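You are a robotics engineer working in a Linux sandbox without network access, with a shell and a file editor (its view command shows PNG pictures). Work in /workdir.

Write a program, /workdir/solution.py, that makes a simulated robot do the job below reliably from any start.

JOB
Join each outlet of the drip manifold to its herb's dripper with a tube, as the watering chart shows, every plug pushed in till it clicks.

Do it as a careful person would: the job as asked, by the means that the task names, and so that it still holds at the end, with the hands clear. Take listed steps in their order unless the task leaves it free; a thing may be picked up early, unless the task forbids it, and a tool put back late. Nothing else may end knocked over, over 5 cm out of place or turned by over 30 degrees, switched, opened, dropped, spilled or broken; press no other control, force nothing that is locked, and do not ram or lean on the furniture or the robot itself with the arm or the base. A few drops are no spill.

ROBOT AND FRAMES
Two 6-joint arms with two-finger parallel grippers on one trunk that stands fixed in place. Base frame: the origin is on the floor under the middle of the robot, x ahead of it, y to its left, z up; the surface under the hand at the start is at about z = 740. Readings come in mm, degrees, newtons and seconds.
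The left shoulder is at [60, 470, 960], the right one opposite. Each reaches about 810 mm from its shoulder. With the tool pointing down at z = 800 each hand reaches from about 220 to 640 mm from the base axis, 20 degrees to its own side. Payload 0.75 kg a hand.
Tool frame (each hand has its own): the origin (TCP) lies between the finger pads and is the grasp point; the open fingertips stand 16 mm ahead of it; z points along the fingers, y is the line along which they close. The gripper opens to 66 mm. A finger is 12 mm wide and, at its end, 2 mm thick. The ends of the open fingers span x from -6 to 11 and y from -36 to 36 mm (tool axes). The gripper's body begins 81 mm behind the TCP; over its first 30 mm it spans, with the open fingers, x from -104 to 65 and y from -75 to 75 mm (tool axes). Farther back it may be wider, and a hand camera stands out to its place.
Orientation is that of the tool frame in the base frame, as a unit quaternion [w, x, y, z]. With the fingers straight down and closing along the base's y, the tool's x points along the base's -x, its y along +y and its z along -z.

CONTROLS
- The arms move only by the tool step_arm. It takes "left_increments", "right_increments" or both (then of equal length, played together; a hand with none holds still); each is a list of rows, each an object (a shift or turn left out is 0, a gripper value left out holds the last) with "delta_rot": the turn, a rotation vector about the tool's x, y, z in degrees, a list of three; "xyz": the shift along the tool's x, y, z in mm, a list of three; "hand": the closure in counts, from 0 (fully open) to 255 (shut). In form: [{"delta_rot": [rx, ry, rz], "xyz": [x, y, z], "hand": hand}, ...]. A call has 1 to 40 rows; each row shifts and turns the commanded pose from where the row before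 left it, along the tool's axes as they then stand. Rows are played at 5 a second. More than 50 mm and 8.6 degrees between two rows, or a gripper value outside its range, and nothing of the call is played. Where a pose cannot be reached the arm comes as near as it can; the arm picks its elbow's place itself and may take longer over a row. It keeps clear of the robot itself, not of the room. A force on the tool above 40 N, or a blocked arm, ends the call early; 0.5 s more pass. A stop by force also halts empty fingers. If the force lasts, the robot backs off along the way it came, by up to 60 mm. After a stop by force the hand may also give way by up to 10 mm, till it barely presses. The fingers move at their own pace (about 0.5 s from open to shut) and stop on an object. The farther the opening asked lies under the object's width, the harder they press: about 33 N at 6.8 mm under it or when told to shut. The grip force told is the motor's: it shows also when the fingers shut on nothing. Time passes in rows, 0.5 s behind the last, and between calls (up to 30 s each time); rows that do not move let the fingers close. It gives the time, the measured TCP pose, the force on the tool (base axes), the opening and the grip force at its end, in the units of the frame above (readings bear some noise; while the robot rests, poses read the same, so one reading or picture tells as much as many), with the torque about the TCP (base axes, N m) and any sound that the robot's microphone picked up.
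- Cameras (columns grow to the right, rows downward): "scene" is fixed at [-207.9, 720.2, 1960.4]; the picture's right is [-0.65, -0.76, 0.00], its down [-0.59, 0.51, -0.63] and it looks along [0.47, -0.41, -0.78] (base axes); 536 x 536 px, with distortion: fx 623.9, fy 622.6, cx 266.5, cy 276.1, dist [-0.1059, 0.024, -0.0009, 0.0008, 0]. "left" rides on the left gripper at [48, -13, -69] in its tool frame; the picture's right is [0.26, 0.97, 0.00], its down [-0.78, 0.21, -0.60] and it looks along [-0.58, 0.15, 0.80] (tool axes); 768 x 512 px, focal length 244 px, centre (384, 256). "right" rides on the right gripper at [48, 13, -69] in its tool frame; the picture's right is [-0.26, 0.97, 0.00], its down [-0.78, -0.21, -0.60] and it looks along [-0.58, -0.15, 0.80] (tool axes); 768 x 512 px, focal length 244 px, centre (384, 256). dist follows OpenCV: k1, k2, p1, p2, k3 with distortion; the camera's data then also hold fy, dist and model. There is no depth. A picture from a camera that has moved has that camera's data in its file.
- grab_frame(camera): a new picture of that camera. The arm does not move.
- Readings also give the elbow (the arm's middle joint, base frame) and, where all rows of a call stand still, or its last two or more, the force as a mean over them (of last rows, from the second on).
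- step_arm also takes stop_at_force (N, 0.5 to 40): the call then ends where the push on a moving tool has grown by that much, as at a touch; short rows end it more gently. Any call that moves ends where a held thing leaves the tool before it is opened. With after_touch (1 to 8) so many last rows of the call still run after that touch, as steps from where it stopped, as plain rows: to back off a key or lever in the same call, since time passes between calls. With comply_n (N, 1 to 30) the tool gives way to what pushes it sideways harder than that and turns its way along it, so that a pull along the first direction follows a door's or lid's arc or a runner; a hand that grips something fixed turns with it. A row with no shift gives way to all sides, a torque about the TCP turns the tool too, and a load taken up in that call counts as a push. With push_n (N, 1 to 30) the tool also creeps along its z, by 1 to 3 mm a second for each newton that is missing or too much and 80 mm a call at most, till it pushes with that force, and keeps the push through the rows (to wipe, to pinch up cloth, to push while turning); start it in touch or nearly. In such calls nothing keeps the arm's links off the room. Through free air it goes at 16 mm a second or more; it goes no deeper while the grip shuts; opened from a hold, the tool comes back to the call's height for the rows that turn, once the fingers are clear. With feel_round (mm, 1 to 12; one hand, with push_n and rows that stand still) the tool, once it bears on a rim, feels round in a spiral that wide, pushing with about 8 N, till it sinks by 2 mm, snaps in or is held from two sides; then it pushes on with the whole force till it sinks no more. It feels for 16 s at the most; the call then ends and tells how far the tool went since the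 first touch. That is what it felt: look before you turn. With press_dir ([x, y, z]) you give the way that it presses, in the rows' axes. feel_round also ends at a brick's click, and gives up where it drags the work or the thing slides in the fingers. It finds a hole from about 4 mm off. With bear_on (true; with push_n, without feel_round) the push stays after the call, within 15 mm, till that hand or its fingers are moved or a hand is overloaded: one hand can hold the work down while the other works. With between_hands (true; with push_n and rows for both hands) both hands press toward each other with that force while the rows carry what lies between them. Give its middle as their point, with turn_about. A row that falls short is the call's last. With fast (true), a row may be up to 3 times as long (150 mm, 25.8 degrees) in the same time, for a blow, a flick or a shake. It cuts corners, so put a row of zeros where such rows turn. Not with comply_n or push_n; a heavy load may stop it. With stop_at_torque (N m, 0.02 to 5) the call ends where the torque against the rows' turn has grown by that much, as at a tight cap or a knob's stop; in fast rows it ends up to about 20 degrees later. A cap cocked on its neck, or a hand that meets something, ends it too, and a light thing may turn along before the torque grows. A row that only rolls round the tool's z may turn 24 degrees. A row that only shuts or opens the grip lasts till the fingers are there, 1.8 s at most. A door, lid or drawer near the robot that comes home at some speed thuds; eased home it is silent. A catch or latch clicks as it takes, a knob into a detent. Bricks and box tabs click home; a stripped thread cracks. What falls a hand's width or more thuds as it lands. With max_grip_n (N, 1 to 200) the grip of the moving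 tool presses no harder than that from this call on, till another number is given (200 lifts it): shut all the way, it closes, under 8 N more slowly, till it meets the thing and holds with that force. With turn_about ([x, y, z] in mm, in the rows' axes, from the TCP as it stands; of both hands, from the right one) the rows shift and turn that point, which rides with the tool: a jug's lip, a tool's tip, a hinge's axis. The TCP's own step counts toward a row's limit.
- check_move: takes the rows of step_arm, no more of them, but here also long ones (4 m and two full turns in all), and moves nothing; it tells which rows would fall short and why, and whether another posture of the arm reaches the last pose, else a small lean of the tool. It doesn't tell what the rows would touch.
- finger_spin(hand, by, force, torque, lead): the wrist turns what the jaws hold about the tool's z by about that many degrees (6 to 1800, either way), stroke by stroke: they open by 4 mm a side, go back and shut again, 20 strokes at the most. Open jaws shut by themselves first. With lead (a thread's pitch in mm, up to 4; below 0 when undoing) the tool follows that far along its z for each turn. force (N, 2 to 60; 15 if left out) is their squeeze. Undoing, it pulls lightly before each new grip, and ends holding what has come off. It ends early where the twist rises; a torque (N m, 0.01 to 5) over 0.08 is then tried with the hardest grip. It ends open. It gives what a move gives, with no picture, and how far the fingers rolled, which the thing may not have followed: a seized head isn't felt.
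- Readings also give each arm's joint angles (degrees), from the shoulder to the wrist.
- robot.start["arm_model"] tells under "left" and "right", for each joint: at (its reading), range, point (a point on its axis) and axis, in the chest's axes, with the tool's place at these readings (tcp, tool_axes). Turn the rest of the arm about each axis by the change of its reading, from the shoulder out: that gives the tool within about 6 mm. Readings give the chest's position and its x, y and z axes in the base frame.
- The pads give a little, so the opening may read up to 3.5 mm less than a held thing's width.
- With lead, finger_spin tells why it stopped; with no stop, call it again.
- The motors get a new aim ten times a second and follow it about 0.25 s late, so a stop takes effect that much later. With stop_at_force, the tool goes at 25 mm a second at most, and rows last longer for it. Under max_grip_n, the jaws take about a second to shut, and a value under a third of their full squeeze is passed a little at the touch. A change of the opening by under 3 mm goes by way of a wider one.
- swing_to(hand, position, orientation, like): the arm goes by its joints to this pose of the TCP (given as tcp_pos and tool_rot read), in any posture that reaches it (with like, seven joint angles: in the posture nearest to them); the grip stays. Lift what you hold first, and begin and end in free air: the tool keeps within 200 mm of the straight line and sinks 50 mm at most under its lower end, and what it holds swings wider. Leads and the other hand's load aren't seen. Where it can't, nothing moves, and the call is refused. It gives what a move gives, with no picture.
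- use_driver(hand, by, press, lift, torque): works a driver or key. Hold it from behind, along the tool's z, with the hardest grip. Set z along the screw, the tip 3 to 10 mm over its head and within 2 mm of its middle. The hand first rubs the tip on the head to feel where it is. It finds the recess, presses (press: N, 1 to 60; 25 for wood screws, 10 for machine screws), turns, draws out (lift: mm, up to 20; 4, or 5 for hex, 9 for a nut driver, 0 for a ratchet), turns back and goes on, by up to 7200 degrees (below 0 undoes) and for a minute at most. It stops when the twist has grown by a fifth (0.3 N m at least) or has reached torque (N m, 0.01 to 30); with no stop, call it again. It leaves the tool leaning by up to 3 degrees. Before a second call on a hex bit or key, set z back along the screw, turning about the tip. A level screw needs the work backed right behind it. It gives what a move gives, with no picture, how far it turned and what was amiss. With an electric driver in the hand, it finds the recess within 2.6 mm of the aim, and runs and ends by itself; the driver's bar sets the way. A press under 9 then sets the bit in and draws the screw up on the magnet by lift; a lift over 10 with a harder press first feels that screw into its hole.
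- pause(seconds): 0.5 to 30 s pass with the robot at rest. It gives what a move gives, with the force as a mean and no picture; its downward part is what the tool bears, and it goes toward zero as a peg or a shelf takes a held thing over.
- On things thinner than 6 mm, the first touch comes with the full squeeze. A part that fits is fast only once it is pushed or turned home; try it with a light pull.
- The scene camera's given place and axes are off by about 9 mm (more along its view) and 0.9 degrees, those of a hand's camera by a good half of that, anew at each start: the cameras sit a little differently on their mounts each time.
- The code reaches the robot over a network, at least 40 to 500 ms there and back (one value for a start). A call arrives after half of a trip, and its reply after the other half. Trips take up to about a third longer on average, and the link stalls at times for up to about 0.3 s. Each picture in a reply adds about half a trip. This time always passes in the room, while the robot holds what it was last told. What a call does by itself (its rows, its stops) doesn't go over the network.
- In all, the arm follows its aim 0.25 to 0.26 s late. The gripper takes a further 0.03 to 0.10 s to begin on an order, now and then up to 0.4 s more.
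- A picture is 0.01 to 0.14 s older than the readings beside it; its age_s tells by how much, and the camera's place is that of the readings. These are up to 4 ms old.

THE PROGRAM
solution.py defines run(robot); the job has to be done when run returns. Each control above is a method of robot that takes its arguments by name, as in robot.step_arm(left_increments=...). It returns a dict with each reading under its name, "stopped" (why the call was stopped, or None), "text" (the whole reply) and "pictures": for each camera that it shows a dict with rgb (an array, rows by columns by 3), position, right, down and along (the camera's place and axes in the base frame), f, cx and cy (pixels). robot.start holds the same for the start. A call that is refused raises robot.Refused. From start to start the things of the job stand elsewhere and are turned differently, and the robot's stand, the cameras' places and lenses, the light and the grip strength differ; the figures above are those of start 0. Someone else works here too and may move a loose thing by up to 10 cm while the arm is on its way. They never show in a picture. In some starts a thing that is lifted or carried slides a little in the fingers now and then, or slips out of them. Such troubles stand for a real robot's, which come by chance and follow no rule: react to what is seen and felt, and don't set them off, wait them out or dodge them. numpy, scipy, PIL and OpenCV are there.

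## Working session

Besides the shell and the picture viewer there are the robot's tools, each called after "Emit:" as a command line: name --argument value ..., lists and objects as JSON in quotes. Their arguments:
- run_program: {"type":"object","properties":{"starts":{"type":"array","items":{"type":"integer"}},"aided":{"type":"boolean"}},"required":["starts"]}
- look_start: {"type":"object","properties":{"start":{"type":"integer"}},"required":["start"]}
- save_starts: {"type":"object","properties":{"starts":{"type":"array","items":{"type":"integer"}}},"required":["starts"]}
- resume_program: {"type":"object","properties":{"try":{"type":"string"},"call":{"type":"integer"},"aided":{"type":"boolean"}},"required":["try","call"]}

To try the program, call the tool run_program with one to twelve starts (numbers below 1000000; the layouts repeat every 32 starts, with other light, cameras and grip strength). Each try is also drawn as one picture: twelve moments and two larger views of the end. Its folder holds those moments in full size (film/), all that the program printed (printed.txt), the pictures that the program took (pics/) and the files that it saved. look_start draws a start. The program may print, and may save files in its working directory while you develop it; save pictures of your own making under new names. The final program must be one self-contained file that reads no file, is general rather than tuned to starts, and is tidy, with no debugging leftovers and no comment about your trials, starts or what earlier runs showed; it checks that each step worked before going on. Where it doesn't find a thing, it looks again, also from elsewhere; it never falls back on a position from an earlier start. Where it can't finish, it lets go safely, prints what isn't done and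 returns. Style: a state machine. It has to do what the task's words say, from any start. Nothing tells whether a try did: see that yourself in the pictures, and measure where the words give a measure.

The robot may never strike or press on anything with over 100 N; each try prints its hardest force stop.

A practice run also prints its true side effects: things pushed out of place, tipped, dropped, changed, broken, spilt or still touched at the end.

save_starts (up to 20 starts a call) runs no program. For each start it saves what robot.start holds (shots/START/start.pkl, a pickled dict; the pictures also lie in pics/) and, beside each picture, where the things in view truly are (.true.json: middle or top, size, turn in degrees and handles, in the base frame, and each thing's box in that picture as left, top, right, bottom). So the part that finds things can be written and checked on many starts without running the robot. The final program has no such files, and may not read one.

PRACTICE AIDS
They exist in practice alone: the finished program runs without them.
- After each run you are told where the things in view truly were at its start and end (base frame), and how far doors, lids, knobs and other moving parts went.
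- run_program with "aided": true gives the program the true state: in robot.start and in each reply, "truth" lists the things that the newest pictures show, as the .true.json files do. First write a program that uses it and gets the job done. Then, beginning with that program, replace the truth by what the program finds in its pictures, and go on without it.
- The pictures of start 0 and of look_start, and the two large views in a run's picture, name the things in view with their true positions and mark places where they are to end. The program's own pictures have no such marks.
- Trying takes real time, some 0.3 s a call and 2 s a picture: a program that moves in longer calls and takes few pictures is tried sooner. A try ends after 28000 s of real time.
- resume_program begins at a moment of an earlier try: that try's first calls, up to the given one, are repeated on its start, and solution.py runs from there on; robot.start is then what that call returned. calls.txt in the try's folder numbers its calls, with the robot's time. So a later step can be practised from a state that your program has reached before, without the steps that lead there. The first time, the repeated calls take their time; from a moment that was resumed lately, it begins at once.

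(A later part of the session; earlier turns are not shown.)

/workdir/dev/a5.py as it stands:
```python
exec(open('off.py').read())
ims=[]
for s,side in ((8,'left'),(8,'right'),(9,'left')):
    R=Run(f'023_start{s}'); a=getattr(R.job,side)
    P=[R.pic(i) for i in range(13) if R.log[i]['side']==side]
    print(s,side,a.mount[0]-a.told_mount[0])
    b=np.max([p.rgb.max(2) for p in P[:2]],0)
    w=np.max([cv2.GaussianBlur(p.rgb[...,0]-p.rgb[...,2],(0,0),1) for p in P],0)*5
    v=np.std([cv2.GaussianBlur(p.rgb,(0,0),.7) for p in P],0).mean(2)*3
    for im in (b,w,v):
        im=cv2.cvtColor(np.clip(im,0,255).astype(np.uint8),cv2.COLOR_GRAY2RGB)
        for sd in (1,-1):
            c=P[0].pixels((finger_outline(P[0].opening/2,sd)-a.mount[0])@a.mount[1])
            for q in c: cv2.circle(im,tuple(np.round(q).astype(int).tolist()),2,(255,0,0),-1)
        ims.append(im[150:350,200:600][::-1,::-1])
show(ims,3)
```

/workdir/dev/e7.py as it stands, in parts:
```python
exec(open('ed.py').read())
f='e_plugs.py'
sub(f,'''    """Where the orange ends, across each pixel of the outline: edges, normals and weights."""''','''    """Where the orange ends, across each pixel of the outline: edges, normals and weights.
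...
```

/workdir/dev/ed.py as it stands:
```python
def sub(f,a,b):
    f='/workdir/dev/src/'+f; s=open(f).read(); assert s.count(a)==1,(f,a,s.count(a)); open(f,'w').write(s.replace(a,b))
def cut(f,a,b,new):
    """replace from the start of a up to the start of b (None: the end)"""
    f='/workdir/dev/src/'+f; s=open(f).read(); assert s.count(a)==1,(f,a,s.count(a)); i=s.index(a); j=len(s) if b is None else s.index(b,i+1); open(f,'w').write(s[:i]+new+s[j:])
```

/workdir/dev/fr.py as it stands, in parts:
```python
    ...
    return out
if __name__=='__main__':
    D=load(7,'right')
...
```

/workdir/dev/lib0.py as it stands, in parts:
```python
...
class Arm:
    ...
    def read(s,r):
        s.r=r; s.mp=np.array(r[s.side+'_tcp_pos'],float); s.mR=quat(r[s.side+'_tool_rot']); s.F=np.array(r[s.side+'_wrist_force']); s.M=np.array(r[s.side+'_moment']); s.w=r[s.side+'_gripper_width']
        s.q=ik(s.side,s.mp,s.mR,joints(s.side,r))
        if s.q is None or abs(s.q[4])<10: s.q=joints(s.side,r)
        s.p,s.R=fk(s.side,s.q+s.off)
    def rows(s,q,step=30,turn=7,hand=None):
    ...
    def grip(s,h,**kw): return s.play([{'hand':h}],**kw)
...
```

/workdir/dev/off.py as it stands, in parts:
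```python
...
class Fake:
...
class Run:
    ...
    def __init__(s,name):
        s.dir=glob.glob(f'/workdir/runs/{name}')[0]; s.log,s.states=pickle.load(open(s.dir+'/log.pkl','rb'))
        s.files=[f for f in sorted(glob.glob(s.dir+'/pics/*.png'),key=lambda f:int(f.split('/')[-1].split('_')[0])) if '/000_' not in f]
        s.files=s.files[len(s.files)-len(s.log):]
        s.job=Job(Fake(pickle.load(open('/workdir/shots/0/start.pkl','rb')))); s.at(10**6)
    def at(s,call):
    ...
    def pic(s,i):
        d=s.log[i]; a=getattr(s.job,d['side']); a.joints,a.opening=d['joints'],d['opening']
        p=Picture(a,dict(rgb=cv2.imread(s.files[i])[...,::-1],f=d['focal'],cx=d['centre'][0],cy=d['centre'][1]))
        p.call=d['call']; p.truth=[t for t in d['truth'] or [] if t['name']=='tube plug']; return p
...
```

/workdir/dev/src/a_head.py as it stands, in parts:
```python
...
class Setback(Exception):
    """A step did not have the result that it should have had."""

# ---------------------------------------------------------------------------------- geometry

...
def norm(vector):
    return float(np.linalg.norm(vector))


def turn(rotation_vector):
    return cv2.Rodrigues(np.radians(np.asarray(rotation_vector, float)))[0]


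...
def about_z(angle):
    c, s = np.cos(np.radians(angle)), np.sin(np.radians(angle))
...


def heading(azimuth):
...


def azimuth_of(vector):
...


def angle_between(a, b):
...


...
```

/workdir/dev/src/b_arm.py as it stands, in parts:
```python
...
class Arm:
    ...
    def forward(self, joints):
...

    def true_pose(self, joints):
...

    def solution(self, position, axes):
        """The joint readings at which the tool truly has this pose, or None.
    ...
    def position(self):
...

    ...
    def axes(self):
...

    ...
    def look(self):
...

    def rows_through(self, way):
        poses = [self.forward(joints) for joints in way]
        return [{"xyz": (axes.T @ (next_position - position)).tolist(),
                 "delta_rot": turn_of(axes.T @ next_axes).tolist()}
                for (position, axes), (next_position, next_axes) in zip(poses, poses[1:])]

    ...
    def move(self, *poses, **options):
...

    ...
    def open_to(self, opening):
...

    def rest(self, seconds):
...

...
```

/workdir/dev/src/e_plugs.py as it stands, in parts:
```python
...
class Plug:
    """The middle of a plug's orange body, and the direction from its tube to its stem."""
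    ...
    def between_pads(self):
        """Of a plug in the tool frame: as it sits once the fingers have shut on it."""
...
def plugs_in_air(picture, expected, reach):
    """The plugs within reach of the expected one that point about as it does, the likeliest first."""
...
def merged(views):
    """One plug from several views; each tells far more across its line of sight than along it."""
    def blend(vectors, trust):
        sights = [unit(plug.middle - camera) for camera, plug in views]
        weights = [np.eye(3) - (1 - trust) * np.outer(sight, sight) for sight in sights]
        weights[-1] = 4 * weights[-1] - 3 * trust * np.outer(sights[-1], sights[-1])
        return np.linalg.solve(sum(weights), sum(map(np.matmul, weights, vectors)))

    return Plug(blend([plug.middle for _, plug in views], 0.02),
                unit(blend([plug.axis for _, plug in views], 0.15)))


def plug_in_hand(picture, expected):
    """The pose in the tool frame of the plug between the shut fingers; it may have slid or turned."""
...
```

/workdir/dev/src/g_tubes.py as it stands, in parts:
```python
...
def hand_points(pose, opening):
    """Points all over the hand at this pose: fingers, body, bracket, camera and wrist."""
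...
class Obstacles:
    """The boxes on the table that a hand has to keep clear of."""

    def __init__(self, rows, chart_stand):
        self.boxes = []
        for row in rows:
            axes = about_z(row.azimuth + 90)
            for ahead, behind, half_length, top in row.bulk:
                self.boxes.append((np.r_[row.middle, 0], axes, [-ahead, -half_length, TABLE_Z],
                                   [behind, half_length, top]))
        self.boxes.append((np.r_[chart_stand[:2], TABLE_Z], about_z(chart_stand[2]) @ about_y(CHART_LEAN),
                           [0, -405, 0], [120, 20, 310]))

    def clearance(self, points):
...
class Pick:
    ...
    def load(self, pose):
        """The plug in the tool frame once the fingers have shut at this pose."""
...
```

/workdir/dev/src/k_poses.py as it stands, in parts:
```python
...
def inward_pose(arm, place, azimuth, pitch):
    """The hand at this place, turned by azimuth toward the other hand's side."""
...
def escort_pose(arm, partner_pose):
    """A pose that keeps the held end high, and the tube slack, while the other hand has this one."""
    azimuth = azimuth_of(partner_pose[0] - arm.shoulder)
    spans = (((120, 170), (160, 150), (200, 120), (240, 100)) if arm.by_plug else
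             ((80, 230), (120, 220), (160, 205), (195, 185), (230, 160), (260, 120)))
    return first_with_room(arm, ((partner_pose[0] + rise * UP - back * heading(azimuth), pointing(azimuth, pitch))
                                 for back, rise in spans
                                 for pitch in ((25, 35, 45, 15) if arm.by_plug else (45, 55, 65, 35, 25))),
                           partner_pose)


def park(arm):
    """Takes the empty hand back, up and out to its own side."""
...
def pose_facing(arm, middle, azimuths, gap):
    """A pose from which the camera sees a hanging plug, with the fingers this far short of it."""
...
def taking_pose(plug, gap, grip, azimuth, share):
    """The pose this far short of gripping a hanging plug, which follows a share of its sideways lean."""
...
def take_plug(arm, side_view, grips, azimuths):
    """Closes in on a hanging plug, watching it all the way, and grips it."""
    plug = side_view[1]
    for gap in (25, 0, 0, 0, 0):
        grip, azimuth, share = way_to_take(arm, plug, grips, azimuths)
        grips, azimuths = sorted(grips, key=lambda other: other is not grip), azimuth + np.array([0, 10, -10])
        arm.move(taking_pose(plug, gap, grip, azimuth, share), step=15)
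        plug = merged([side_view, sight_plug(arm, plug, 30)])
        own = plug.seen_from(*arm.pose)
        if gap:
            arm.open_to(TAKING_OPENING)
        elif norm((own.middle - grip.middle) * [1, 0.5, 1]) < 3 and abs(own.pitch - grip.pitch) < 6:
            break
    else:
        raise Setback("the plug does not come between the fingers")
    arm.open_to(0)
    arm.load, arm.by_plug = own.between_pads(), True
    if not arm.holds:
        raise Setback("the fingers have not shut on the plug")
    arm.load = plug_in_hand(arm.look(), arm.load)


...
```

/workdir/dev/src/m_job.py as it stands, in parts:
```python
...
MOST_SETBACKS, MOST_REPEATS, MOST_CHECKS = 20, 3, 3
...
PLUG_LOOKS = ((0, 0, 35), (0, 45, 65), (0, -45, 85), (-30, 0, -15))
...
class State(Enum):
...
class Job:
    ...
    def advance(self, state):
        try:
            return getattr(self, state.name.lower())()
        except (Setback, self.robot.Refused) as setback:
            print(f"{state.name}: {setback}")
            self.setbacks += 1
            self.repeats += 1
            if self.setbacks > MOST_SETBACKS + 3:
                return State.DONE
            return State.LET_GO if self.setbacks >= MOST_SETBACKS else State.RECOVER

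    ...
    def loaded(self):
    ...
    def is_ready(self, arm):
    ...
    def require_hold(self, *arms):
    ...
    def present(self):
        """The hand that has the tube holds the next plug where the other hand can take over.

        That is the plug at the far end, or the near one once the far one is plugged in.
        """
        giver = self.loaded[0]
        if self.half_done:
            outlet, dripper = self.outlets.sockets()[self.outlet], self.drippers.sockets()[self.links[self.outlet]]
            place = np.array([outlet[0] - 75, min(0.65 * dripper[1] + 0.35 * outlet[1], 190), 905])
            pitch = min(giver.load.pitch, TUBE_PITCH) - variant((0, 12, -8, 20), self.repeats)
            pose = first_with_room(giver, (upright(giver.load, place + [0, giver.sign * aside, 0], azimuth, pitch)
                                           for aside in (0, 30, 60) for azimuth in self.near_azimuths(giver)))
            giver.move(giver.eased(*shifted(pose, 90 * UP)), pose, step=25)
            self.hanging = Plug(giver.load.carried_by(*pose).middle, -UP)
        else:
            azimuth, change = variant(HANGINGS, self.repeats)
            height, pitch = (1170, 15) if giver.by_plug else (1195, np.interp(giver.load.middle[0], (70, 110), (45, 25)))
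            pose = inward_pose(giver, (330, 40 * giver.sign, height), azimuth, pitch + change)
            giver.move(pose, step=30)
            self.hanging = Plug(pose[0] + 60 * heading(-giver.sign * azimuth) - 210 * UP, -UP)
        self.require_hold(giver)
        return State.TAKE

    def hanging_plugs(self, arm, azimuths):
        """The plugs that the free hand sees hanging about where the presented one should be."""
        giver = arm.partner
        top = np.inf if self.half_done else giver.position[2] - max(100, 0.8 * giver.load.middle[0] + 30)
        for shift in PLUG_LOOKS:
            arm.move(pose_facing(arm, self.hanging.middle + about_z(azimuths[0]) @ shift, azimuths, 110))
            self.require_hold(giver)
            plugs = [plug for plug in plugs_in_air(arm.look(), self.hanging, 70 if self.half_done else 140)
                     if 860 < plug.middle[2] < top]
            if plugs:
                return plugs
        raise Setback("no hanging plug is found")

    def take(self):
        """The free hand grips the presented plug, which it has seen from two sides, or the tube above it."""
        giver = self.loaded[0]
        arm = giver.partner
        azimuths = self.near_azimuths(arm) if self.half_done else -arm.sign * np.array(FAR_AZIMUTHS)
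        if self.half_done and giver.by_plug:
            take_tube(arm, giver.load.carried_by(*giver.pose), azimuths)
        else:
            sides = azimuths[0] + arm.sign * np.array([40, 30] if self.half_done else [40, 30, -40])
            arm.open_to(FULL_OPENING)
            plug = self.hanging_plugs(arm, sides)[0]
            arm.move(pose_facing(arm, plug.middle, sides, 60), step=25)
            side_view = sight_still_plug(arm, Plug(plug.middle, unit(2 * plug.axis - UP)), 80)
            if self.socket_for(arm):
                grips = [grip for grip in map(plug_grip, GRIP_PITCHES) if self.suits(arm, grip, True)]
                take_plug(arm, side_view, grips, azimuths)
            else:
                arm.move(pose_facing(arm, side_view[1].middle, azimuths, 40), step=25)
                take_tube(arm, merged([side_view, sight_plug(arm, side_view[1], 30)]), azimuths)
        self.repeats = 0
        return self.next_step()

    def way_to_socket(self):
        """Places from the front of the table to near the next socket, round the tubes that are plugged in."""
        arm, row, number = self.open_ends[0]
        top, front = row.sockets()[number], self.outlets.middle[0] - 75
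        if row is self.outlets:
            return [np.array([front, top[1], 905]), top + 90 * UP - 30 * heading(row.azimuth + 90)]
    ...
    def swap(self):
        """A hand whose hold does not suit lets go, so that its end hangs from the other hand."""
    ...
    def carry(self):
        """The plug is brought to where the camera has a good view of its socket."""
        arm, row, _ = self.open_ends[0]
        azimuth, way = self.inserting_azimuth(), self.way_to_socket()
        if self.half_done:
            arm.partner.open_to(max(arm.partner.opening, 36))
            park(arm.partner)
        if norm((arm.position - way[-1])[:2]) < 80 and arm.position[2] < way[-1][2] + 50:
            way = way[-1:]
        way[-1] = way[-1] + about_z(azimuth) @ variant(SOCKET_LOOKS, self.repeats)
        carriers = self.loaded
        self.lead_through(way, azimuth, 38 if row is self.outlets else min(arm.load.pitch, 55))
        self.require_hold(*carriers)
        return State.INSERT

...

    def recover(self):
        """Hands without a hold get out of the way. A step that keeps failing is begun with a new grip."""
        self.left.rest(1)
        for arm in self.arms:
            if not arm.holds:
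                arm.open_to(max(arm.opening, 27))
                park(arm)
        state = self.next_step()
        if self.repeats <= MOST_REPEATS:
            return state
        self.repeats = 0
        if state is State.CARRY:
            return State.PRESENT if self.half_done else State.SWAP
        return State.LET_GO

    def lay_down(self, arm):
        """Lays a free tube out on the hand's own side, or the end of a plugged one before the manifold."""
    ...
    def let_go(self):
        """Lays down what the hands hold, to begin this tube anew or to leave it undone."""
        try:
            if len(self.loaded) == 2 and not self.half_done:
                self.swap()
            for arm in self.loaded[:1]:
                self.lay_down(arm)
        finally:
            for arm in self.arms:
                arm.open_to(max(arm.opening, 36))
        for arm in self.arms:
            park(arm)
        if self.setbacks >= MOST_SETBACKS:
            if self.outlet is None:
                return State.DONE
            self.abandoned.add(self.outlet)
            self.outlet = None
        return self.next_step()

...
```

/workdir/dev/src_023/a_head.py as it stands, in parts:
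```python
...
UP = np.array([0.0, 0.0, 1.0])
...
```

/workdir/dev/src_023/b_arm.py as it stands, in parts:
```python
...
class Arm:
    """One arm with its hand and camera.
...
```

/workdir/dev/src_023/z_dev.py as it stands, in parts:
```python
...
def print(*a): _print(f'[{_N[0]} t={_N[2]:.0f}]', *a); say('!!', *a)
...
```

```bash
cd /workdir/dev; python - <<'EOF'
exec(open('/workdir/dev/ed.py').read())
sub('a_head.py','''# ---------------------------------------------------------------------------------- geometry''','''class Tangle(Setback):
    """A hand has more than one tube."""


# ---------------------------------------------------------------------------------- geometry''')
sub('k_poses.py','''    arm.load, arm.by_plug = own.between_pads(), True
    if not arm.holds:
        raise Setback("the fingers have not shut on the plug")
    arm.load = plug_in_hand(arm.look(), arm.load)
''','''    arm.load, arm.by_plug = plug_in_hand(arm.look(), own.between_pads()), True
    if not arm.holds:
        raise Setback("the fingers have not shut on the plug")
''')
sub('m_job.py','''            return State.LET_GO if self.setbacks >= MOST_SETBACKS else State.RECOVER''','''            return State.LET_GO if self.setbacks >= MOST_SETBACKS or isinstance(setback, Tangle) else State.RECOVER''')
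cut('m_job.py','    def hanging_plugs','    def take(self)','''    def hanging_plug(self, arm, azimuths):
        """The presented plug as the free hand finds it; the one right under the other hand is not meant."""
        giver = arm.partner
        top = np.inf if self.half_done else giver.position[2] - max(100, 0.8 * giver.load.middle[0] + 30)
        for shift in PLUG_LOOKS:
            arm.move(pose_facing(arm, self.hanging.middle + about_z(azimuths[0]) @ shift, azimuths, 110))
            self.require_hold(giver)
            picture = arm.look()
            plugs = [plug for plug in plugs_in_air(picture, self.hanging, 70 if self.half_done else 140)
                     if 860 < plug.middle[2] < top]
            sights = [plug.middle - picture.position for plug in plugs if plug.quality > 0.6]
            if not self.half_done and any(angle_between(*pair) > 6 for pair in combinations(sights, 2)):
                raise Tangle("two tubes hang from the hand")
            if plugs:
                return plugs[0]
        raise Setback("no hanging plug is found")

''')
sub('m_job.py','self.hanging_plugs(arm, sides)[0]','self.hanging_plug(arm, sides)')
sub('m_job.py','''30)]), azimuths)
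        self.repeats = 0
''','''30)]), azimuths)
        if not self.is_ready(arm):
            arm.load = None
            raise Setback("the plug sits badly between the fingers")
        if self.half_done:
            giver.open_to(36)
            park(giver)
        self.repeats = 0
''')
sub('m_job.py','''            arm.partner.open_to(max(arm.partner.opening, 36))
''','')
sub('m_job.py','''    def recover(self):
        """Hands without a hold get out of the way. A step that keeps failing is begun with a new grip."""
        self.left.rest(1)
        for arm in self.arms:
            if not arm.holds:
                arm.open_to(max(arm.opening, 27))
                park(arm)
''','''    def park_empty_hands(self):
        for arm in self.arms:
            if not arm.holds:
                arm.open_to(max(arm.opening, 27))
                park(arm)

    def recover(self):
        """Hands without a hold get out of the way. A step that keeps failing is begun with a new grip."""
        self.left.rest(1)
        self.park_empty_hands()
''')
sub('m_job.py','''        try:
            if len(self.loaded) == 2 and not self.half_done:
                self.swap()
            for arm in self.loaded[:1]:
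                self.lay_down(arm)
        finally:
            for arm in self.arms:
                arm.open_to(max(arm.opening, 36))
        for arm in self.arms:
            park(arm)
''','''        try:
            self.park_empty_hands()
            if len(self.loaded) == 2:
                self.swap()
            for arm in self.loaded:
                self.lay_down(arm)
        finally:
            for arm in self.loaded:
                arm.open_to(30)
        self.park_empty_hands()
''')
EOF
python - <<'EOF'
import json,glob
d=json.load(open(glob.glob('/workdir/shots/0/pics/*scene*.true.json')[0]))
for t in d['things']:
    if t['name'] not in('drip tube','tube plug'): print(t)
print(glob.glob('/workdir/shots/0/pics/*'))
EOF
sed -n 1,30p a6.py; grep -c . a5.py
```

```text
['/workdir/shots/0/pics/000_scene.png', '/workdir/shots/0/pics/000_left.json', '/workdir/shots/0/pics/000_left.png', '/workdir/shots/0/pics/000_scene.json', '/workdir/shots/0/pics/000_scene.true.json', '/workdir/shots/0/pics/000_right.true.json', '/workdir/shots/0/pics/000_right.png', '/workdir/shots/0/pics/000_left.true.json', '/workdir/shots/0/pics/000_right.json']
exec(open('off.py').read())
QQ=[]; _adj=adjust; MM=[]
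def adjust(*a): r=_adj(*a); MM.append(r); return r
for s in (0,1,2,3,5,6,7,8,9,10,11,12):
    R=Run(f'023_start{s}'); j=R.job; old={a.side:(a.mount[0].copy(),a.offsets.copy()) for a in (j.left,j.right)}; om=j.outlets.middle.copy(),j.drippers.middle.copy()
    P=[R.pic(i) for i in range(13)]; t0=time.time(); out=f'{s} '
    try:
        for a in (j.left,j.right):
            calibrate_mount(a,[p for p in P if p.arm is a]); a.offsets=np.zeros(6); a.tool_shift=np.zeros(3); out+=f'{a.mount[0]-old[a.side][0]} q={QQ[-1]:.2f} '
        calibrate_joints([j.right,j.left],j.outlets,j.drippers,[P[i] for i in (0,2,4,5,6,1,3,9,10,11)])
        out+=f'n={len(MM[-1])} {np.percentile(MM[-1],80):.2f} {j.outlets.middle-om[0]} {j.drippers.middle-om[1]} {time.time()-t0:.1f}s'
    except Setback as e: out+=str(e)
    print(out)
16
```

```bash
cd /workdir/dev; python - <<'EOF'
exec(open('off.py').read())
import re
for s in (0,1,2,3,5,6,7,8,9,10,11,12):
    L,S=pickle.load(open(f'/workdir/runs/023_start{s}/log.pkl','rb')); d=S[10**6][1]
    print(s,[(r[0],round(r[1])) for r in d['rows']],d['job']['chart_stand'])
EOF
cat > sim.py <<'EOF'
# kinematic dry run
exec(open('off.py').read())
import json,collections,traceback
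np.set_printoptions(precision=0,suppress=True)
DEAD_BAND=np.zeros(6)
ROWS=[]
for s in (0,1,2,3,5,6,7,8,9,10,11,12):
    d=pickle.load(open(f'/workdir/runs/023_start{s}/log.pkl','rb'))[1][10**6][1]; ROWS.append((d['rows'],d['job']['chart_stand'],s))
START=pickle.load(open('/workdir/shots/0/start.pkl','rb'))
class RB:
    start=START
    class Refused(Exception): pass
class Pic:
    def __init__(s,a): s.arm=a; s.position=a.position+a.axes@a.mount[0]
    def project(s,p): return np.asarray(p)[...,:2]*100
Arm.look=lambda s:Pic(s)
Arm.rest=lambda s,t:None
W=collections.defaultdict(list); G={}
def note(kind,val,info): W[kind,G['state']].append((val,G['seed'],info))
def play(rows,**o):
    job=G['job']; G['calls']+=1
    poses={a:[a.forward(a.joints)] for a in rows}
    for a,rr in rows.items():
        for r in rr:
            if 'hand' in r:
                a.opening=66*(1-r['hand']/255) if r['hand']<255 else G['thick']
            if 'xyz' in r:
                p,x=poses[a][-1]; poses[a].append((p+x@r['xyz'],x@turn(r['delta_rot'])))
                assert norm(r['xyz'])<50 and norm(r['delta_rot'])<8.6,(r,G['state'])
    n=max(map(len,poses.values())); ob=Obstacles(job.rows,job.chart_stand)
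    for i in range(1,n):
        P={a:(poses[a][min(i,len(poses[a])-1)] if a in poses else a.pose) for a in job.arms}
        pts={a:hand_points(P[a],a.opening) for a in P}
        if norm(P[job.left][0]-P[job.right][0])<350: note('gap',cdist(*pts.values()).min(),(P[job.left][0],P[job.right][0]))
        for a in poses:
            j=a.solution(*P[a])
            note('bend',-1 if j is None else j[4],(a.side,P[a][0]))
            if P[a][0][2]<960:
                body=pts[a][36:]
                note('obst',ob.clearance(body),(a.side,P[a][0])); note('table',body[:,2].min()-740,(a.side,P[a][0]))
                if G['state'] not in('INSERT',): note('fing',ob.clearance(pts[a][:36]),(a.side,P[a][0]))
    if n>1:
        for a in rows: a.joints=a.aim.copy()
    if 'push_n' in o: next(iter(rows)).clicked=G['rng'].random()>G['fail']
    return {'stopped':None}
def plugs_on_table(pic,around=None,reach=np.inf):
    a=pic.arm
    return [p for t in G['tubes'] for p in t if (norm(p.middle-around)<reach if around is not None else norm((p.middle-pic.position)[:2])<260)]
def trace_tube(pic,plug):
    pts=plug.middle-TAILS[:,None]*plug.axis; pts[TAILS>=20,2]=743
    room=np.full(len(TAILS),23.)
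    if plug.crowded: room[TAILS<plug.crowded]=0
    return pts,np.tile(-plug.axis,(len(TAILS),1)),room
is_gone=lambda *a:False
plug_in_hand=lambda p,e:e
follow_manifold=lambda *a:None
socket_top=lambda p,r,e,t:e
sightings=lambda *a:[]
_shut=shut_on
def shut_on(arm,pick):
    G['thick']=12.5 if pick.by_plug else 3.3; _shut(arm,pick); G['tubes']=[t for t in G['tubes'] if not any(p is pick.plug for p in t)]; G['last']=pick
    G['picks'].append(f"{arm.side[0]}{pick.tail:.0f}/{arm.load.pitch:.0f}")
_tp,_tt=take_plug,take_tube
def take_plug(*a): G['thick']=12.5; _tp(*a)
def take_tube(*a): G['thick']=3.3; _tt(*a)
plugs_in_air=lambda p,e,r:[G['hang']]
_present=Job.present
def present(s):
    r=_present(s); g=G['rng']; lean=np.radians(min(abs(g.normal(0,18)),45)); h=heading(g.uniform(0,360))
    off=g.normal(0,1,3)*([8,8,4] if s.half_done else [25,25,28]); 
    G['hang']=Plug(s.hanging.middle+off,np.sin(lean)*h-np.cos(lean)*UP); return r
Job.present=present
_lay=Job.lay_down
def lay_down(s,arm):
    _lay(s,arm); G['tubes'].append([mk(arm.position*[1,1,0]+[0,0,747],-heading(azimuth_of(arm.axes[:,2])))])
Job.lay_down=lay_down
def mk(m,ax):
    p=Plug(np.array(m,float),ax); p.crowded=G['rng'].choice([0,20,90],p=G['crowd']); return p
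def tubes(s):
    out=[]
    for t in json.load(open(f'/workdir/shots/{s}/pics/000_scene.true.json'))['things']:
        if t['name']=='drip tube': out.append([]); c=np.array(t['centre'])
        elif t['name']=='tube plug':
            ax=heading(t['yaw']+90); ax*=np.sign((np.array(t['centre'])-c)@ax); out[-1].append(mk(t['centre'][:2]+[747],ax))
    return out
def one(seed,fail=0,crowd=(1,0,0),verbose=False):
    g=np.random.default_rng(seed); job=Job(RB()); rows,stand,s=ROWS[seed%12]
    G.update(job=job,seed=seed,rng=g,fail=fail,crowd=crowd,calls=0,picks=[]); G['tubes']=tubes(s)
    for r,v in zip(job.rows,rows): r.middle,r.azimuth=v[0].copy(),v[1]
    if seed>=12: job.outlets.middle+=g.uniform(-1,1,2)*[10,15]; job.outlets.azimuth+=g.uniform(-4,4)
    job.chart_stand=stand; job.links={1:0,3:1,0:2,5:3,2:4,4:5}
    for a in job.arms: a.aim=a.joints=a.solution(*inward_pose(a,(340,50+300*a.sign,1030),15,15))
    st=State.CHOOSE; seq=''
    while st is not State.DONE:
        G['state']=st.name; seq+={'CHOOSE':' ','CHECK':'k','SWAP':'S','RECOVER':'!','LET_GO':'L'}.get(st.name,st.name[0].lower()); st=job.advance(st)
    _p(seed,G['calls'],seq,G['picks'],'OK' if len(job.outlets.taken)==6 else 'FAIL')
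_p=print; MSG=collections.Counter()
def print(t): MSG[re.sub(r'\[.*','',t)]+=1
import re
def summary():
    for k in sorted(W):
        v=sorted(W[k],key=lambda e:e[0]); lim=dict(gap=25,bend=12,obst=8,table=10,fing=8)[k[0]]
        if v[0][0]<lim: _p(k,len({e[1] for e in v if e[0]<lim}),'seeds; worst',round(v[0][0]),v[0][1:])
    for m,c in MSG.most_common(): _p(c,m)
if __name__=='__main__':
    a,b=int(sys.argv[1]),int(sys.argv[2]); fail=float(sys.argv[3]); crowd=eval(sys.argv[4])
    for seed in range(a,b): one(seed,fail,crowd)
    summary()
EOF
time python sim.py 0 12 0 "(1,0,0)"
```

```text
0 [(array([440.52,  61.93]), -90), (array([550.43,  69.96]), -93)] [669.   294.23   4.52   3.15]
1 [(array([429.22,  93.71]), -100), (array([536.36,  98.52]), -92)] [659.88 140.21   0.59   6.56]
2 [(array([419.18,  97.35]), -91), (array([525.91,  82.76]), -91)] [674.45 187.55  -1.37   2.99]
3 [(array([419.28,  82.46]), -94), (array([540.83,  92.32]), -89)] [686.05 257.51  -3.93   1.55]
5 [(array([428.93, 154.16]), -87), (array([511.11, 122.64]), -92)] [626.01 186.58   1.84   6.43]
6 [(array([433.88,  94.63]), -86), (array([511.13,  85.76]), -90)] [676.53 224.55  -0.81   4.42]
7 [(array([400.81,  68.52]), -85), (array([508.83,  59.69]), -91)] [645.06 171.75  -2.27   3.88]
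8 [(array([405.41, 117.13]), -87), (array([530.85, 122.11]), -85)] [694.77 284.05  -7.4    5.33]
9 [(array([472.84,  73.04]), -99), (array([576.21,  55.34]), -95)] [743.79 213.97  -4.14   1.76]
10 [(array([410.  ,  94.52]), -99), (array([522.39,  86.97]), -90)] [642.4  176.94   7.28   3.19]
11 [(array([402.24,  81.35]), -98), (array([524.37,  76.24]), -93)] [683.28 224.95   3.2    4.38]
12 [(array([444.73,  73.37]), -90), (array([538.79,  72.33]), -87)] [653.16 312.88   2.43   5.76]
0 712  fptcici fptcici fptSptcici fptcipt!pt!pt!pt!Lfptpt!pt!ptci fptciptci f!f!f!f!Lf!f!f!f!Lf!f!f!f!Lf!f!f!f!Lf!f!f!fL k ['l4/65', 'l4/65', 'l44/90', 'r56/90', 'l4/90', 'r56/90'] FAIL
1 645  fptcici fptcici fptcici fptciptci fptciptci f!f!f!f!Lf!f!f!f!Lf!f!f!f!Lf!f!f!f!Lf!f!f!fL k ['l4/65', 'l4/65', 'l4/75', 'r56/90', 'r56/90'] FAIL
2 679  fptcici fptcici fptcici fptcipt!pt!ptci fptcipt!pt!pt!pt!Lfci f!f!f!f!Lf!f!f!f!Lf!f!f!f!Lf!f!f!f!Lf!f!f!fL k ['l4/65', 'l4/65', 'l4/70', 'r56/90', 'r56/90', 'l4/65'] FAIL
3 694  fptcici fptcici fptcici fptcipt!pt!ptci fptcipt!pt!pt!pt!Lfptci f!f!f!f!Lf!f!f!f!Lf!f!f!f!Lf!f!f!f!Lf!f!f!fL k ['l4/65', 'l4/65', 'l4/65', 'r56/90', 'r56/90', 'r52/90'] FAIL
4 642  fptcici fptcici fptcici fptciptci fptciptci f!f!f!f!Lf!f!f!f!Lf!f!f!f!Lf!f!f!f!Lf!f!f!fL k ['l4/65', 'l4/65', 'l4/65', 'r56/90', 'r52/90'] FAIL
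5 674  fptcici fptcici fptSptcici fpt!ptcipt!pt!ptci fptciptci f!f!f!f!Lf!f!f!f!Lf!f!f!f!Lf!f!f!f!Lf!f!f!fL k ['l4/65', 'l4/65', 'l4/90', 'r56/90', 'r52/90'] FAIL
6 701  fptcici fptcici fptcici fptcipt!pt!pt!pt!Lfci fptcipt!pt!pt!pt!Lfci f!f!f!f!Lf!f!f!f!Lf!f!f!f!Lf!f!f!f!Lf!f!f!fL k ['l4/65', 'l4/65', 'l4/75', 'r56/90', 'l4/65', 'r56/90', 'l4/65'] FAIL
7 650  fptcici fptcici fptcici fptcipt!pt!ptci fptciptci f!f!f!f!Lf!f!f!f!Lf!f!f!f!Lf!f!f!f!Lf!f!f!fL k ['l4/65', 'l4/65', 'l4/65', 'r56/90', 'r56/90'] FAIL
8 664  fptcici fptcici fptSptcici fptcipt!pt!ptci fptciptci f!f!f!f!Lf!f!f!f!Lf!f!f!f!Lf!f!f!f!Lf!f!f!fL k ['l4/65', 'l4/75', 'l56/90', 'r56/90', 'r56/90'] FAIL
9 702  fptcici fptcici fptcici fptcipt!pt!pt!pt!Lfci fptcipt!pt!pt!pt!Lfci f!f!f!f!Lf!f!f!f!Lf!f!f!f!Lf!f!f!f!Lf!f!f!fL k ['l4/65', 'l4/65', 'l4/70', 'r56/90', 'l4/70', 'r56/90', 'l4/70'] FAIL
10 709  fptcici fptcici fptSptcici fptcipt!pt!pt!pt!Lfci fptcipt!pt!pt!pt!Lfci f!f!f!f!Lf!f!f!f!Lf!f!f!f!Lf!f!f!f!Lf!f!f!fL k ['l4/65', 'l4/65', 'l4/105', 'r56/90', 'l4/65', 'r56/90', 'l4/65'] FAIL
11 660  fptcici fptcici fptcici fptcipt!pt!ptci fptciptci f!f!f!f!Lf!f!f!f!Lf!f!f!f!Lf!f!f!f!Lf!f!f!fL k ['l4/65', 'l4/65', 'l4/75', 'r56/90', 'r52/90'] FAIL
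('bend', 'RECOVER') 1 seeds; worst -1 (7, ('left', array([249., 284., 966.])))
('fing', 'FETCH') 5 seeds; worst 2 (5, ('right', array([ 472., -139.,  756.])))
('gap', 'CARRY') 10 seeds; worst 5 (8, (array([ 357.,   54., 1008.]), array([ 339.,    8., 1194.])))
('gap', 'RECOVER') 1 seeds; worst 16 (5, (array([ 246.,  -10., 1064.]), array([ 330.,  -40., 1195.])))
('gap', 'SWAP') 1 seeds; worst 16 (10, (array([ 328.,   47., 1167.]), array([ 334.,   -6., 1003.])))
('gap', 'TAKE') 12 seeds; worst 2 (6, (array([ 330.,   40., 1170.]), array([ 283.,  -20., 1004.])))
('obst', 'FETCH') 7 seeds; worst 4 (2, ('right', array([ 432., -122.,  755.])))
('obst', 'INSERT') 12 seeds; worst 0 (0, ('right', array([543.,  24., 878.])))
('table', 'FETCH') 1 seeds; worst 10 (5, ('right', array([ 472., -139.,  756.])))
240 FETCH: no tube is found that can be gripped
48 TAKE: the left hand has no room for the next step
3 TAKE: the left hand does not get at the hanging plug
real	0m53.559s
user	0m53.242s
sys	0m0.072s
```

```bash
cd /workdir/dev; python - <<'EOF'
s=open('sim.py').read()
a=s.index('def tubes(s):'); b=s.index('def one(')
s=s[:a]+'''def tubes(s):
    out={}
    for d in pickle.load(open(f'/workdir/runs/023_start{s}/log.pkl','rb'))[0][:13]:
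        for t in d['truth']:
            if t['name']=='drip tube': c=np.array(t['centre']); cur=out.setdefault(tuple(np.round(c/8)),[]) if not any(norm(c-np.array(k)*8)<10 for k in out) else []
            elif t['name']=='tube plug':
                ax=heading(t['yaw']+90); ax*=np.sign((np.array(t['centre'])-c)@ax); cur.append(mk(t['centre'][:2]+[747],ax))
    return list(out.values())
'''+s[b:]
s=s.replace("def summary():","""_fw=first_with_room
def first_with_room(arm,poses,partner_pose=None):
    poses=list(poses)
    try: return _fw(arm,poses,partner_pose)
    except Setback:
        if os.environ.get('V'):
            _p(G['seed'],G['state'],arm.side,'partner',arm.partner.position,round(azimuth_of(arm.partner.axes[:,2])))
            for p in poses: _p('   ',p[0],round(azimuth_of(p[1][:,2])),round(angle_between(p[1][:,2],-UP)),arm.solution(*p),round(cdist(hand_points(p,arm.opening),hand_points(partner_pose or arm.partner.pose,arm.partner.opening)).min()))
        raise
def summary():""")
open('sim.py','w').write(s)
EOF
V=1 python sim.py 2 4 0 "(1,0,0)" | head -60
```

```text
2 TAKE left partner [351. 147. 963.] 45
    [299. 187. 917.] -45 57 [ -54.   -7.  150.  159.   21. -165.] 9
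    [307. 194. 917.] -55 57 [ -43.   -7.  150. -151.   22.  160.] 26
    [299. 186. 917.] -45 45 [-53.  -9. 142.  74.   6. -79.] 6
    [308. 193. 917.] -55 45 [-44.  -9. 142. -77.   8.  84.] 20
    [300. 186. 917.] -45 33 [-52.  -7. 134.  11.  21. -16.] 5
    [308. 192. 917.] -55 33 [-45.  -7. 134. -15.  21.  22.] 11
2 TAKE left partner [359. 155. 960.] 45
    [290. 178. 913.] -45 57 [ -57.   -6.  150.  153.   23. -161.] 9
    [299. 185. 913.] -55 57 [ -46.   -6.  150. -159.   22.  166.] 20
    [291. 178. 913.] -45 45 [-56.  -8. 142.  83.   8. -91.] 5
    [299. 185. 913.] -55 45 [-47.  -8. 142. -83.   6.  89.] 9
    [292. 177. 913.] -45 33 [-54.  -6. 134.  15.  20. -22.] 3
    [300. 184. 913.] -55 33 [-48.  -6. 134. -11.  20.  17.] 3
2 TAKE left partner [345. 141. 964.] 45
    [299. 183. 918.] -45 57 [ -54.   -7.  149.  157.   21. -164.] 12
    [308. 190. 918.] -55 57 [ -43.   -6.  149. -152.   21.  160.] 26
    [300. 182. 918.] -45 45 [-53.  -8. 142.  72.   6. -78.] 4
    [308. 189. 918.] -55 45 [-45.  -8. 142. -74.   8.  82.] 18
    [301. 181. 918.] -45 33 [-52.  -6. 133.  11.  21. -16.] 9
    [309. 188. 918.] -55 33 [-46.  -6. 133. -14.  21.  20.] 10
2 TAKE left partner [365. 161. 957.] 45
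    [293. 187. 915.] -45 57 [ -55.   -7.  151.  157.   22. -164.] 10
    [302. 194. 915.] -55 57 [ -44.   -7.  151. -154.   22.  162.] 18
    [294. 187. 915.] -45 45 [-54.  -9. 143.  79.   6. -85.] 9
    [302. 194. 915.] -55 45 [-45.  -9. 143. -80.   7.  87.] 3
    [295. 186. 916.] -45 33 [-53.  -7. 135.  12.  20. -18.] 3
    [303. 193. 916.] -55 33 [-46.  -7. 135. -14.  21.  20.] 2
2 TAKE left partner [350. 158. 963.] 45
    [301. 194. 920.] -45 57 None 6
    [309. 201. 920.] -55 57 [ -41.   -8.  150. -146.   22.  156.] 23
    [302. 193. 920.] -45 45 None 9
    [310. 200. 920.] -55 45 [-42. -10. 143. -73.   9.  82.] 14
    [302. 193. 920.] -45 33 [-50.  -8. 134.   8.  21. -12.] 4
    [310. 199. 920.] -55 33 [-44.  -8. 134. -16.  22.  24.] 6
2 TAKE left partner [358. 166. 960.] 45
    [305. 180. 915.] -45 57 [ -54.   -5.  148.  159.   21. -165.] 2
    [313. 187. 915.] -55 57 [ -43.   -5.  148. -152.   22.  160.] 6
    [305. 179. 915.] -45 45 [-53.  -7. 141.  77.   6. -82.] 5
    [314. 186. 915.] -55 45 [-44.  -7. 141. -79.   8.  86.] 7
    [306. 178. 915.] -45 33 [-52.  -5. 132.  11.  20. -16.] 3
    [314. 185. 915.] -55 33 [-46.  -5. 132. -14.  21.  21.] 3
2 TAKE left partner [344. 152. 964.] 45
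    [294. 200. 922.] -45 57 [ -52.  -10.  152.  161.   19. -166.] 15
    [303. 207. 922.] -55 57 [ -41.  -10.  152. -145.   21.  155.] 31
    [295. 200. 922.] -45 45 [-52. -12. 145.  60.   5. -64.] 9
    [303. 207. 922.] -55 45 [-42. -12. 144. -70.   9.  79.] 25
    [296. 199. 922.] -45 33 [-51. -10. 136.   8.  21. -13.] 8
    [304. 206. 922.] -55 33 [-44. -10. 136. -16.  22.  24.] 14
2 TAKE left partner [363. 172. 957.] 45
    [312. 181. 916.] -45 57 None 8
    [320. 188. 916.] -55 57 [ -41.   -4.  147. -149.   22.  158.] 8
    [312. 180. 916.] -45 45 None 4
    [321. 187. 916.] -55 45 [-43.  -6. 140. -77.   9.  86.] 5
    [313. 180. 916.] -45 33 [-50.  -4. 131.   9.  20. -13.] 3
    [321. 186. 916.] -55 33 [-44.  -4. 131. -16.  21.  24.] 2
2 696  fptcici fptcici fptcici fptcipt!pt!pt!pt!Lfci fptcipt!pt!pt!pt!Lfci f!f!f!f!Lf!f!f!f!Lf!f!f!f!Lf!f!f!f!Lf!f!f!fL k ['l4/65', 'l4/65', 'l4/70', 'r56/90', 'l4/65', 'r56/90', 'l4/65'] FAIL
3 TAKE left partner [356. 148. 963.] 45
    [307. 180. 912.] -45 57 [ -53.   -4.  148.  161.   22. -167.] 4
    [316. 186. 912.] -55 57 [ -43.   -4.  148. -152.   23.  161.] 18
```

```bash
cd /workdir/dev; python - <<'EOF'
exec(open('off.py').read())
np.set_printoptions(precision=0,suppress=True)
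for s in (0,1,2,3,5,6,7,8,9,10,11,12):
    L,S=pickle.load(open(f'/workdir/runs/023_start{s}/log.pkl','rb')); A={k:Arm(Fake(pickle.load(open('/workdir/shots/0/start.pkl','rb'))),k) for k in('left','right')}
    last=None
    for c,(n,d) in S.items():
        if n!='TAKE': continue
        for k,a in d['arms'].items():
            if a['load'] and a['opening']<15:
                A[k].offsets=a['offsets']; p,x=A[k].true_pose(a['joints'])
                if p[2]<1100: continue
                t=next((e for e in L if e['call']>c),None); pl=[q for q in t['truth'] if q['name']=='tube plug' and q['centre'][2]>845]
                if not pl: continue
                q=min(pl,key=lambda q:q['centre'][2]); r=about_z(azimuth_of(x[:,2])).T@(np.array(q['centre'])-p)
                if last is None or norm(r-last)>4: print(f"{s}:{k[0]}{'P' if a['by_plug'] else 't'}{norm(a['load'][1]['middle']):.0f} p{angle_between(x[:,2],-UP):.0f} {r} t{q['tilt']}",end=' | ')
                last=r
    print()
EOF
```

```text
0:lt56 p44 [  65.    1. -218.] t2 | 0:lt60 p44 [  63.    2. -213.] t12 | 0:lt41 p44 [  61.    1. -248.] t24 | 
1:lt59 p44 [  67.   -3. -208.] t17 | 1:lt60 p44 [  67.   -8. -213.] t12 | 1:rP9 p15 [  65.   29. -244.] t16 | 1:lt48 p44 [-18.   8. -41.] t40 | 
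2:lt59 p44 [  72.    1. -210.] t4 | 2:lt60 p44 [  74.   -1. -207.] t11 | 2:lt63 p44 [  67.    0. -213.] t12 | 2:rt54 p45 [  61.   -7. -250.] t20 | 2:rt54 p45 [  74.   40. -273.] t28 | 2:rt54 p45 [  55.   -9. -275.] t21 | 2:rt54 p45 [  23.  -90. -262.] t21 | 2:rt59 p45 [  69.    1. -212.] t12 | 
3:lt55 p44 [  73.   -1. -203.] t11 | 3:lt60 p44 [  65.   -5. -215.] t12 | 3:lt57 p44 [  65.   -5. -223.] t13 | 3:rt59 p44 [  64.    7. -214.] t8 | 3:rt53 p45 [  62.    1. -241.] t5 | 
5:lt59 p44 [  71.   -3. -213.] t12 | 5:rP9 p15 [  68.   26. -244.] t15 | 5:lt59 p44 [  74.   -0. -215.] t12 | 5:rt59 p45 [  69.   -1. -211.] t12 | 
6:lt55 p44 [  75.   -9. -187.] t28 | 6:lt54 p44 [  78.    6. -281.] t5 | 6:lt54 p45 [  70.  -10. -284.] t1 | 
7:lt60 p44 [  57.    1. -203.] t27 | 
8:lt60 p44 [  65.   -3. -211.] t12 | 8:lt60 p44 [  65.   -8. -213.] t13 | 8:lt60 p44 [  66.   -1. -217.] t12 | 
9:lt60 p44 [  61.   -2. -214.] t12 | 9:lt60 p45 [  56.   -2. -237.] t12 | 9:lt60 p45 [  52.   -2. -250.] t12 | 9:lt57 p44 [  57.   -0. -220.] t19 | 9:lt49 p44 [  63.   -3. -234.] t13 | 
10:lt59 p44 [  68.    2. -205.] t9 | 10:lt61 p44 [  65.    1. -211.] t12 | 10:rt48 p44 [-24.   3. -43.] t37 | 10:rt57 p44 [  56.   -1. -217.] t12 | 
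11:lt59 p44 [  67.   -4. -215.] t12 | 11:lt59 p45 [  67.   -1. -211.] t12 | 11:lt58 p44 [  64.   -8. -219.] t13 | 11:lt60 p44 [  75.   -4. -164.] t42 | 11:lt60 p45 [  60.   -1. -208.] t34 | 
12:lt60 p44 [  65.   -5. -214.] t12 | 
```

```bash
cd /workdir/dev; python - <<'EOF'
exec(open('/workdir/dev/ed.py').read())
cut('m_job.py','            height, pitch = (1170, 15)','        self.require_hold(giver)\n        return State.TAKE','''            pitch, drop = (20, 250) if giver.by_plug else (np.interp(giver.load.middle[0], (70, 110), (45, 25)), 215)
            pose = inward_pose(giver, (325, 65 * giver.sign, 1195), azimuth, pitch + change)
            giver.move(pose, step=30)
            self.hanging = Plug(pose[0] + 66 * heading(-giver.sign * azimuth) - drop * UP, -UP)
''')
sub('m_job.py','np.array([40, 30] if self.half_done else [40, 30, -40])','np.array([15, 5, -5] if self.half_done else [40, 30, -40])')
sub('e_plugs.py','''        weights[-1] = 4 * weights[-1] - 3 * trust * np.outer(sights[-1], sights[-1])
''','''        weights[-1] *= 4
''')
sub('e_plugs.py','for _, plug in views], 0.02)','for _, plug in views], 0.025)')
sub('e_plugs.py','for _, plug in views], 0.15)','for _, plug in views], 0.08)')
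sub('e_plugs.py','"""One plug from several views; each tells far more across its line of sight than along it."""','"""One plug from several views, the nearest last; each tells far more across its line of sight than along it."""')
s=open('sim.py').read()
s=s.replace("[25,25,28]","[12,12,24]")
open('sim.py','w').write(s)
EOF
V=1 python sim.py 0 12 0 "(1,0,0)" | cut -c1-200| head -70
```

```text
0 653  fptcici fptcici fptSptcici fptciptci fptciptci f!f!f!f!Lf!f!f!f!Lf!f!f!f!Lf!f!f!f!Lf!f!f!fL k ['l4/65', 'l4/65', 'l44/90', 'r56/90', 'r56/90'] FAIL
1 651  fptcici fptcici fptcici fptcipt!ptci fptciptci f!f!f!f!Lf!f!f!f!Lf!f!f!f!Lf!f!f!f!Lf!f!f!fL k ['l4/65', 'l4/65', 'l4/75', 'r56/90', 'r56/90'] FAIL
2 640  fptcici fptcici fptcici fptciptci fptciptci f!f!f!f!Lf!f!f!f!Lf!f!f!f!Lf!f!f!f!Lf!f!f!fL k ['l4/65', 'l4/65', 'l4/70', 'r56/90', 'r56/90'] FAIL
3 658  fptcici fptcici fptcici fptciptci fptcipt!pt!pt!ptci f!f!f!f!Lf!f!f!f!Lf!f!f!f!Lf!f!f!f!Lf!f!f!fL k ['l4/65', 'l4/65', 'l4/65', 'r56/90', 'r56/90'] FAIL
4 654  fptcici fptcici fptcici fptcipt!pt!ptci fptciptci f!f!f!f!Lf!f!f!f!Lf!f!f!f!Lf!f!f!f!Lf!f!f!fL k ['l4/65', 'l4/65', 'l4/65', 'r56/90', 'r52/90'] FAIL
5 658  fptcici fptcici fptSptcici fptciptci fptciptci f!f!f!f!Lf!f!f!f!Lf!f!f!f!Lf!f!f!f!Lf!f!f!fL k ['l4/65', 'l4/65', 'l4/90', 'r56/90', 'r52/90'] FAIL
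6 651  fptcici fptcici fptcici fpt!ptciptci fptciptci f!f!f!f!Lf!f!f!f!Lf!f!f!f!Lf!f!f!f!Lf!f!f!fL k ['l4/65', 'l4/65', 'l4/75', 'r56/90', 'r56/90'] FAIL
7 640  fptcici fptcici fptcici fptciptci fptciptci f!f!f!f!Lf!f!f!f!Lf!f!f!f!Lf!f!f!f!Lf!f!f!fL k ['l4/65', 'l4/65', 'l4/65', 'r56/90', 'r56/90'] FAIL
8 659  fptcici fptcici fptSptcici fpt!ptciptci fptciptci f!f!f!f!Lf!f!f!f!Lf!f!f!f!Lf!f!f!f!Lf!f!f!fL k ['l4/65', 'l4/75', 'l56/90', 'r56/90', 'r56/90'] FAIL
9 640  fptcici fptcici fptcici fptciptci fptciptci f!f!f!f!Lf!f!f!f!Lf!f!f!f!Lf!f!f!f!Lf!f!f!fL k ['l4/65', 'l4/65', 'l4/70', 'r56/90', 'r56/90'] FAIL
10 653  fptcici fptcici fptSptcici fptciptci fptciptci f!f!f!f!Lf!f!f!f!Lf!f!f!f!Lf!f!f!f!Lf!f!f!fL k ['l4/65', 'l4/65', 'l4/105', 'r56/90', 'r56/90'] FAIL
11 650  fptcici fptcici fptcici fptciptci fptciptci f!f!f!f!Lf!f!f!f!Lf!f!f!f!Lf!f!f!f!Lf!f!f!fL k ['l4/65', 'l4/65', 'l4/75', 'r56/90', 'r52/90'] FAIL
('fing', 'FETCH') 4 seeds; worst 2 (5, ('right', array([ 472., -139.,  756.])))
('gap', 'CARRY') 4 seeds; worst 4 (5, (array([354.,  68., 991.]), array([ 327.,   38., 1193.])))
('gap', 'TAKE') 12 seeds; worst 15 (3, (array([343., 166., 913.]), array([363., 173., 957.])))
('obst', 'FETCH') 7 seeds; worst 4 (2, ('right', array([ 432., -122.,  755.])))
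('obst', 'INSERT') 12 seeds; worst 0 (0, ('right', array([543.,  24., 878.])))
('table', 'FETCH') 1 seeds; worst 10 (5, ('right', array([ 472., -139.,  756.])))
240 FETCH: no tube is found that can be gripped
8 TAKE: the left hand does not get at the hanging plug
```

```bash
cd /workdir/dev; python - <<'EOF'
exec(open('/workdir/dev/ed.py').read())
sub('k_poses.py','((80, 230), (120, 220), (160, 205)','((115, 220), (160, 205)')
s=open('sim.py').read()
s=s.replace("'OK' if len(job.outlets.taken)==6 else 'FAIL')","'OK' if len(job.outlets.taken)==6 else ('FAIL',[[(p.middle,p.axis*100) for p in t] for t in G['tubes']],job.drippers.middle))")
s=s.replace("def summary():","""_wt=way_to_take
def way_to_take(arm,plug,grips,azs):
    try: return _wt(arm,plug,grips,azs)
    except Setback:
        if os.environ.get('V'):
            _p(G['seed'],'way',arm.side,plug.middle,plug.axis*100,'partner',arm.partner.position,round(azimuth_of(arm.partner.axes[:,2])),len(grips))
            for az in azs:
                p=taking_pose(plug,-5,grips[0],az,0.7); _p('   ',az,arm.solution(*p),round(cdist(hand_points(p,44),hand_points(arm.partner.pose,arm.partner.opening)).min()))
        raise
def summary():""",1)
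open('sim.py','w').write(s)
EOF
V=1 python sim.py 1 7 0 "(1,0,0)" | sed 's/f!f!f!f!L//g; s/array//g' | cut -c1-260| head -70
```

```text
1 way left [352. 150. 909.] [-28.  23. -93.] partner [375. 155. 963.] 45 5
    -85 [-32.  12. 115. -56.  47.  86.] 9
    -75 [-35.   8. 118. -54.  37.  75.] 6
    -65 [-39.   6. 121. -46.  28.  60.] 4
    -95 [-29.  16. 110. -56.  57.  93.] 4
1 651  fptcici fptcici fptcici fptcipt!ptci fptciptci f!f!f!fL k ['l4/65', 'l4/65', 'l4/75', 'r56/90', 'r56/90'] ('FAIL', [[]], ([536.,  99.]))
2 640  fptcici fptcici fptcici fptciptci fptciptci f!f!f!fL k ['l4/65', 'l4/65', 'l4/70', 'r56/90', 'r56/90'] ('FAIL', [[]], ([526.,  83.]))
3 way left [350. 149. 906.] [  4.  51. -86.] partner [349. 159. 963.] 45 5
    -85 [-41.   9. 112. -26.  39.  63.] 3
    -75 [-44.   7. 116. -19.  31.  48.] 3
    -65 [-48.   5. 119.  -3.  24.  25.] 3
    -95 [-39.  12. 108. -30.  49.  74.] 4
3 way left [351. 154. 911.] [ -9.  24. -97.] partner [357. 167. 960.] 45 5
    -85 [-33.   8. 119. -58.  41.  92.] 2
    -75 [-36.   5. 123. -58.  30.  85.] 5
    -65 [-40.   3. 126. -54.  19.  72.] 4
    -95 [-30.  12. 114. -56.  51.  98.] 5
3 way left [349. 149. 914.] [  -9.   -1. -100.] partner [343. 153. 964.] 45 5
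    -85 [-29.  10. 125. -85.  46. 119.] 5
    -75 [-32.   7. 130. -94.  36. 120.] 3
    -65 [ -37.    4.  133. -108.   26.  124.] 3
    -95 [-27.  14. 120. -77.  55. 120.] 8
3 658  fptcici fptcici fptcici fptciptci fptcipt!pt!pt!ptci f!f!f!fL k ['l4/65', 'l4/65', 'l4/65', 'r56/90', 'r56/90'] ('FAIL', [[]], ([541.,  92.]))
4 way left [349. 190. 905.] [-12.  23. -97.] partner [356. 193. 963.] 45 4
    -85 [-27.   6. 124. -60.  44.  99.] 4
    -75 [-30.   3. 128. -63.  34.  93.] 5
    -65 [-35.   0. 131. -63.  23.  85.] 5
    -95 [-25.  11. 119. -57.  54. 104.] 11
4 way left [346. 182. 904.] [  -3.    2. -100.] partner [364. 201. 960.] 45 4
    -85 [-25.   8. 130. -84.  47. 125.] 5
    -75 [-28.   5. 135. -95.  38. 127.] 4
    -65 [ -33.    2.  138. -110.   28.  132.] 4
    -95 [-23.  12. 124. -75.  55. 125.] 9
4 654  fptcici fptcici fptcici fptcipt!pt!ptci fptciptci f!f!f!fL k ['l4/65', 'l4/65', 'l4/65', 'r56/90', 'r52/90'] ('FAIL', [[]], ([511., 123.]))
5 658  fptcici fptcici fptSptcici fptciptci fptciptci f!f!f!fL k ['l4/65', 'l4/65', 'l4/90', 'r56/90', 'r52/90'] ('FAIL', [[]], ([511.,  86.]))
6 way left [ 341.  -13. 1037.] [ -1.  18. -98.] partner [ 325.  -65. 1195.] 75 3
    -25 [-73.  19.  81.  51.  54. -66.] 7
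    -10 [-76.  27.  71.  55.  69. -77.] 5
    -40 [-68.  15.  87.  40.  40. -48.] 6
    5 [-77.  36.  56.  58.  86. -82.] 4
    -55 [-63.  12.  90.  16.  31. -16.] 10
    -70 [-57.  13.  89. -15.  33.  23.] 12
6 651  fptcici fptcici fptcici fpt!ptciptci fptciptci f!f!f!fL k ['l4/65', 'l4/65', 'l4/75', 'r56/90', 'r56/90'] ('FAIL', [[]], ([509.,  60.]))
('fing', 'FETCH') 2 seeds; worst 2 (5, ('right', ([ 472., -139.,  756.])))
('gap', 'CARRY') 1 seeds; worst 3 (5, (([ 354.,   -2., 1006.]), ([ 325.,  -48., 1194.])))
('gap', 'TAKE') 6 seeds; worst 15 (3, (([343., 166., 913.]), ([363., 173., 957.])))
('obst', 'FETCH') 3 seeds; worst 4 (2, ('right', ([ 432., -122.,  755.])))
('obst', 'INSERT') 6 seeds; worst 0 (1, ('right', ([532.,  57., 870.])))
('table', 'FETCH') 1 seeds; worst 10 (5, ('right', ([ 472., -139.,  756.])))
120 FETCH: no tube is found that can be gripped
7 TAKE: the left hand does not get at the hanging plug
```

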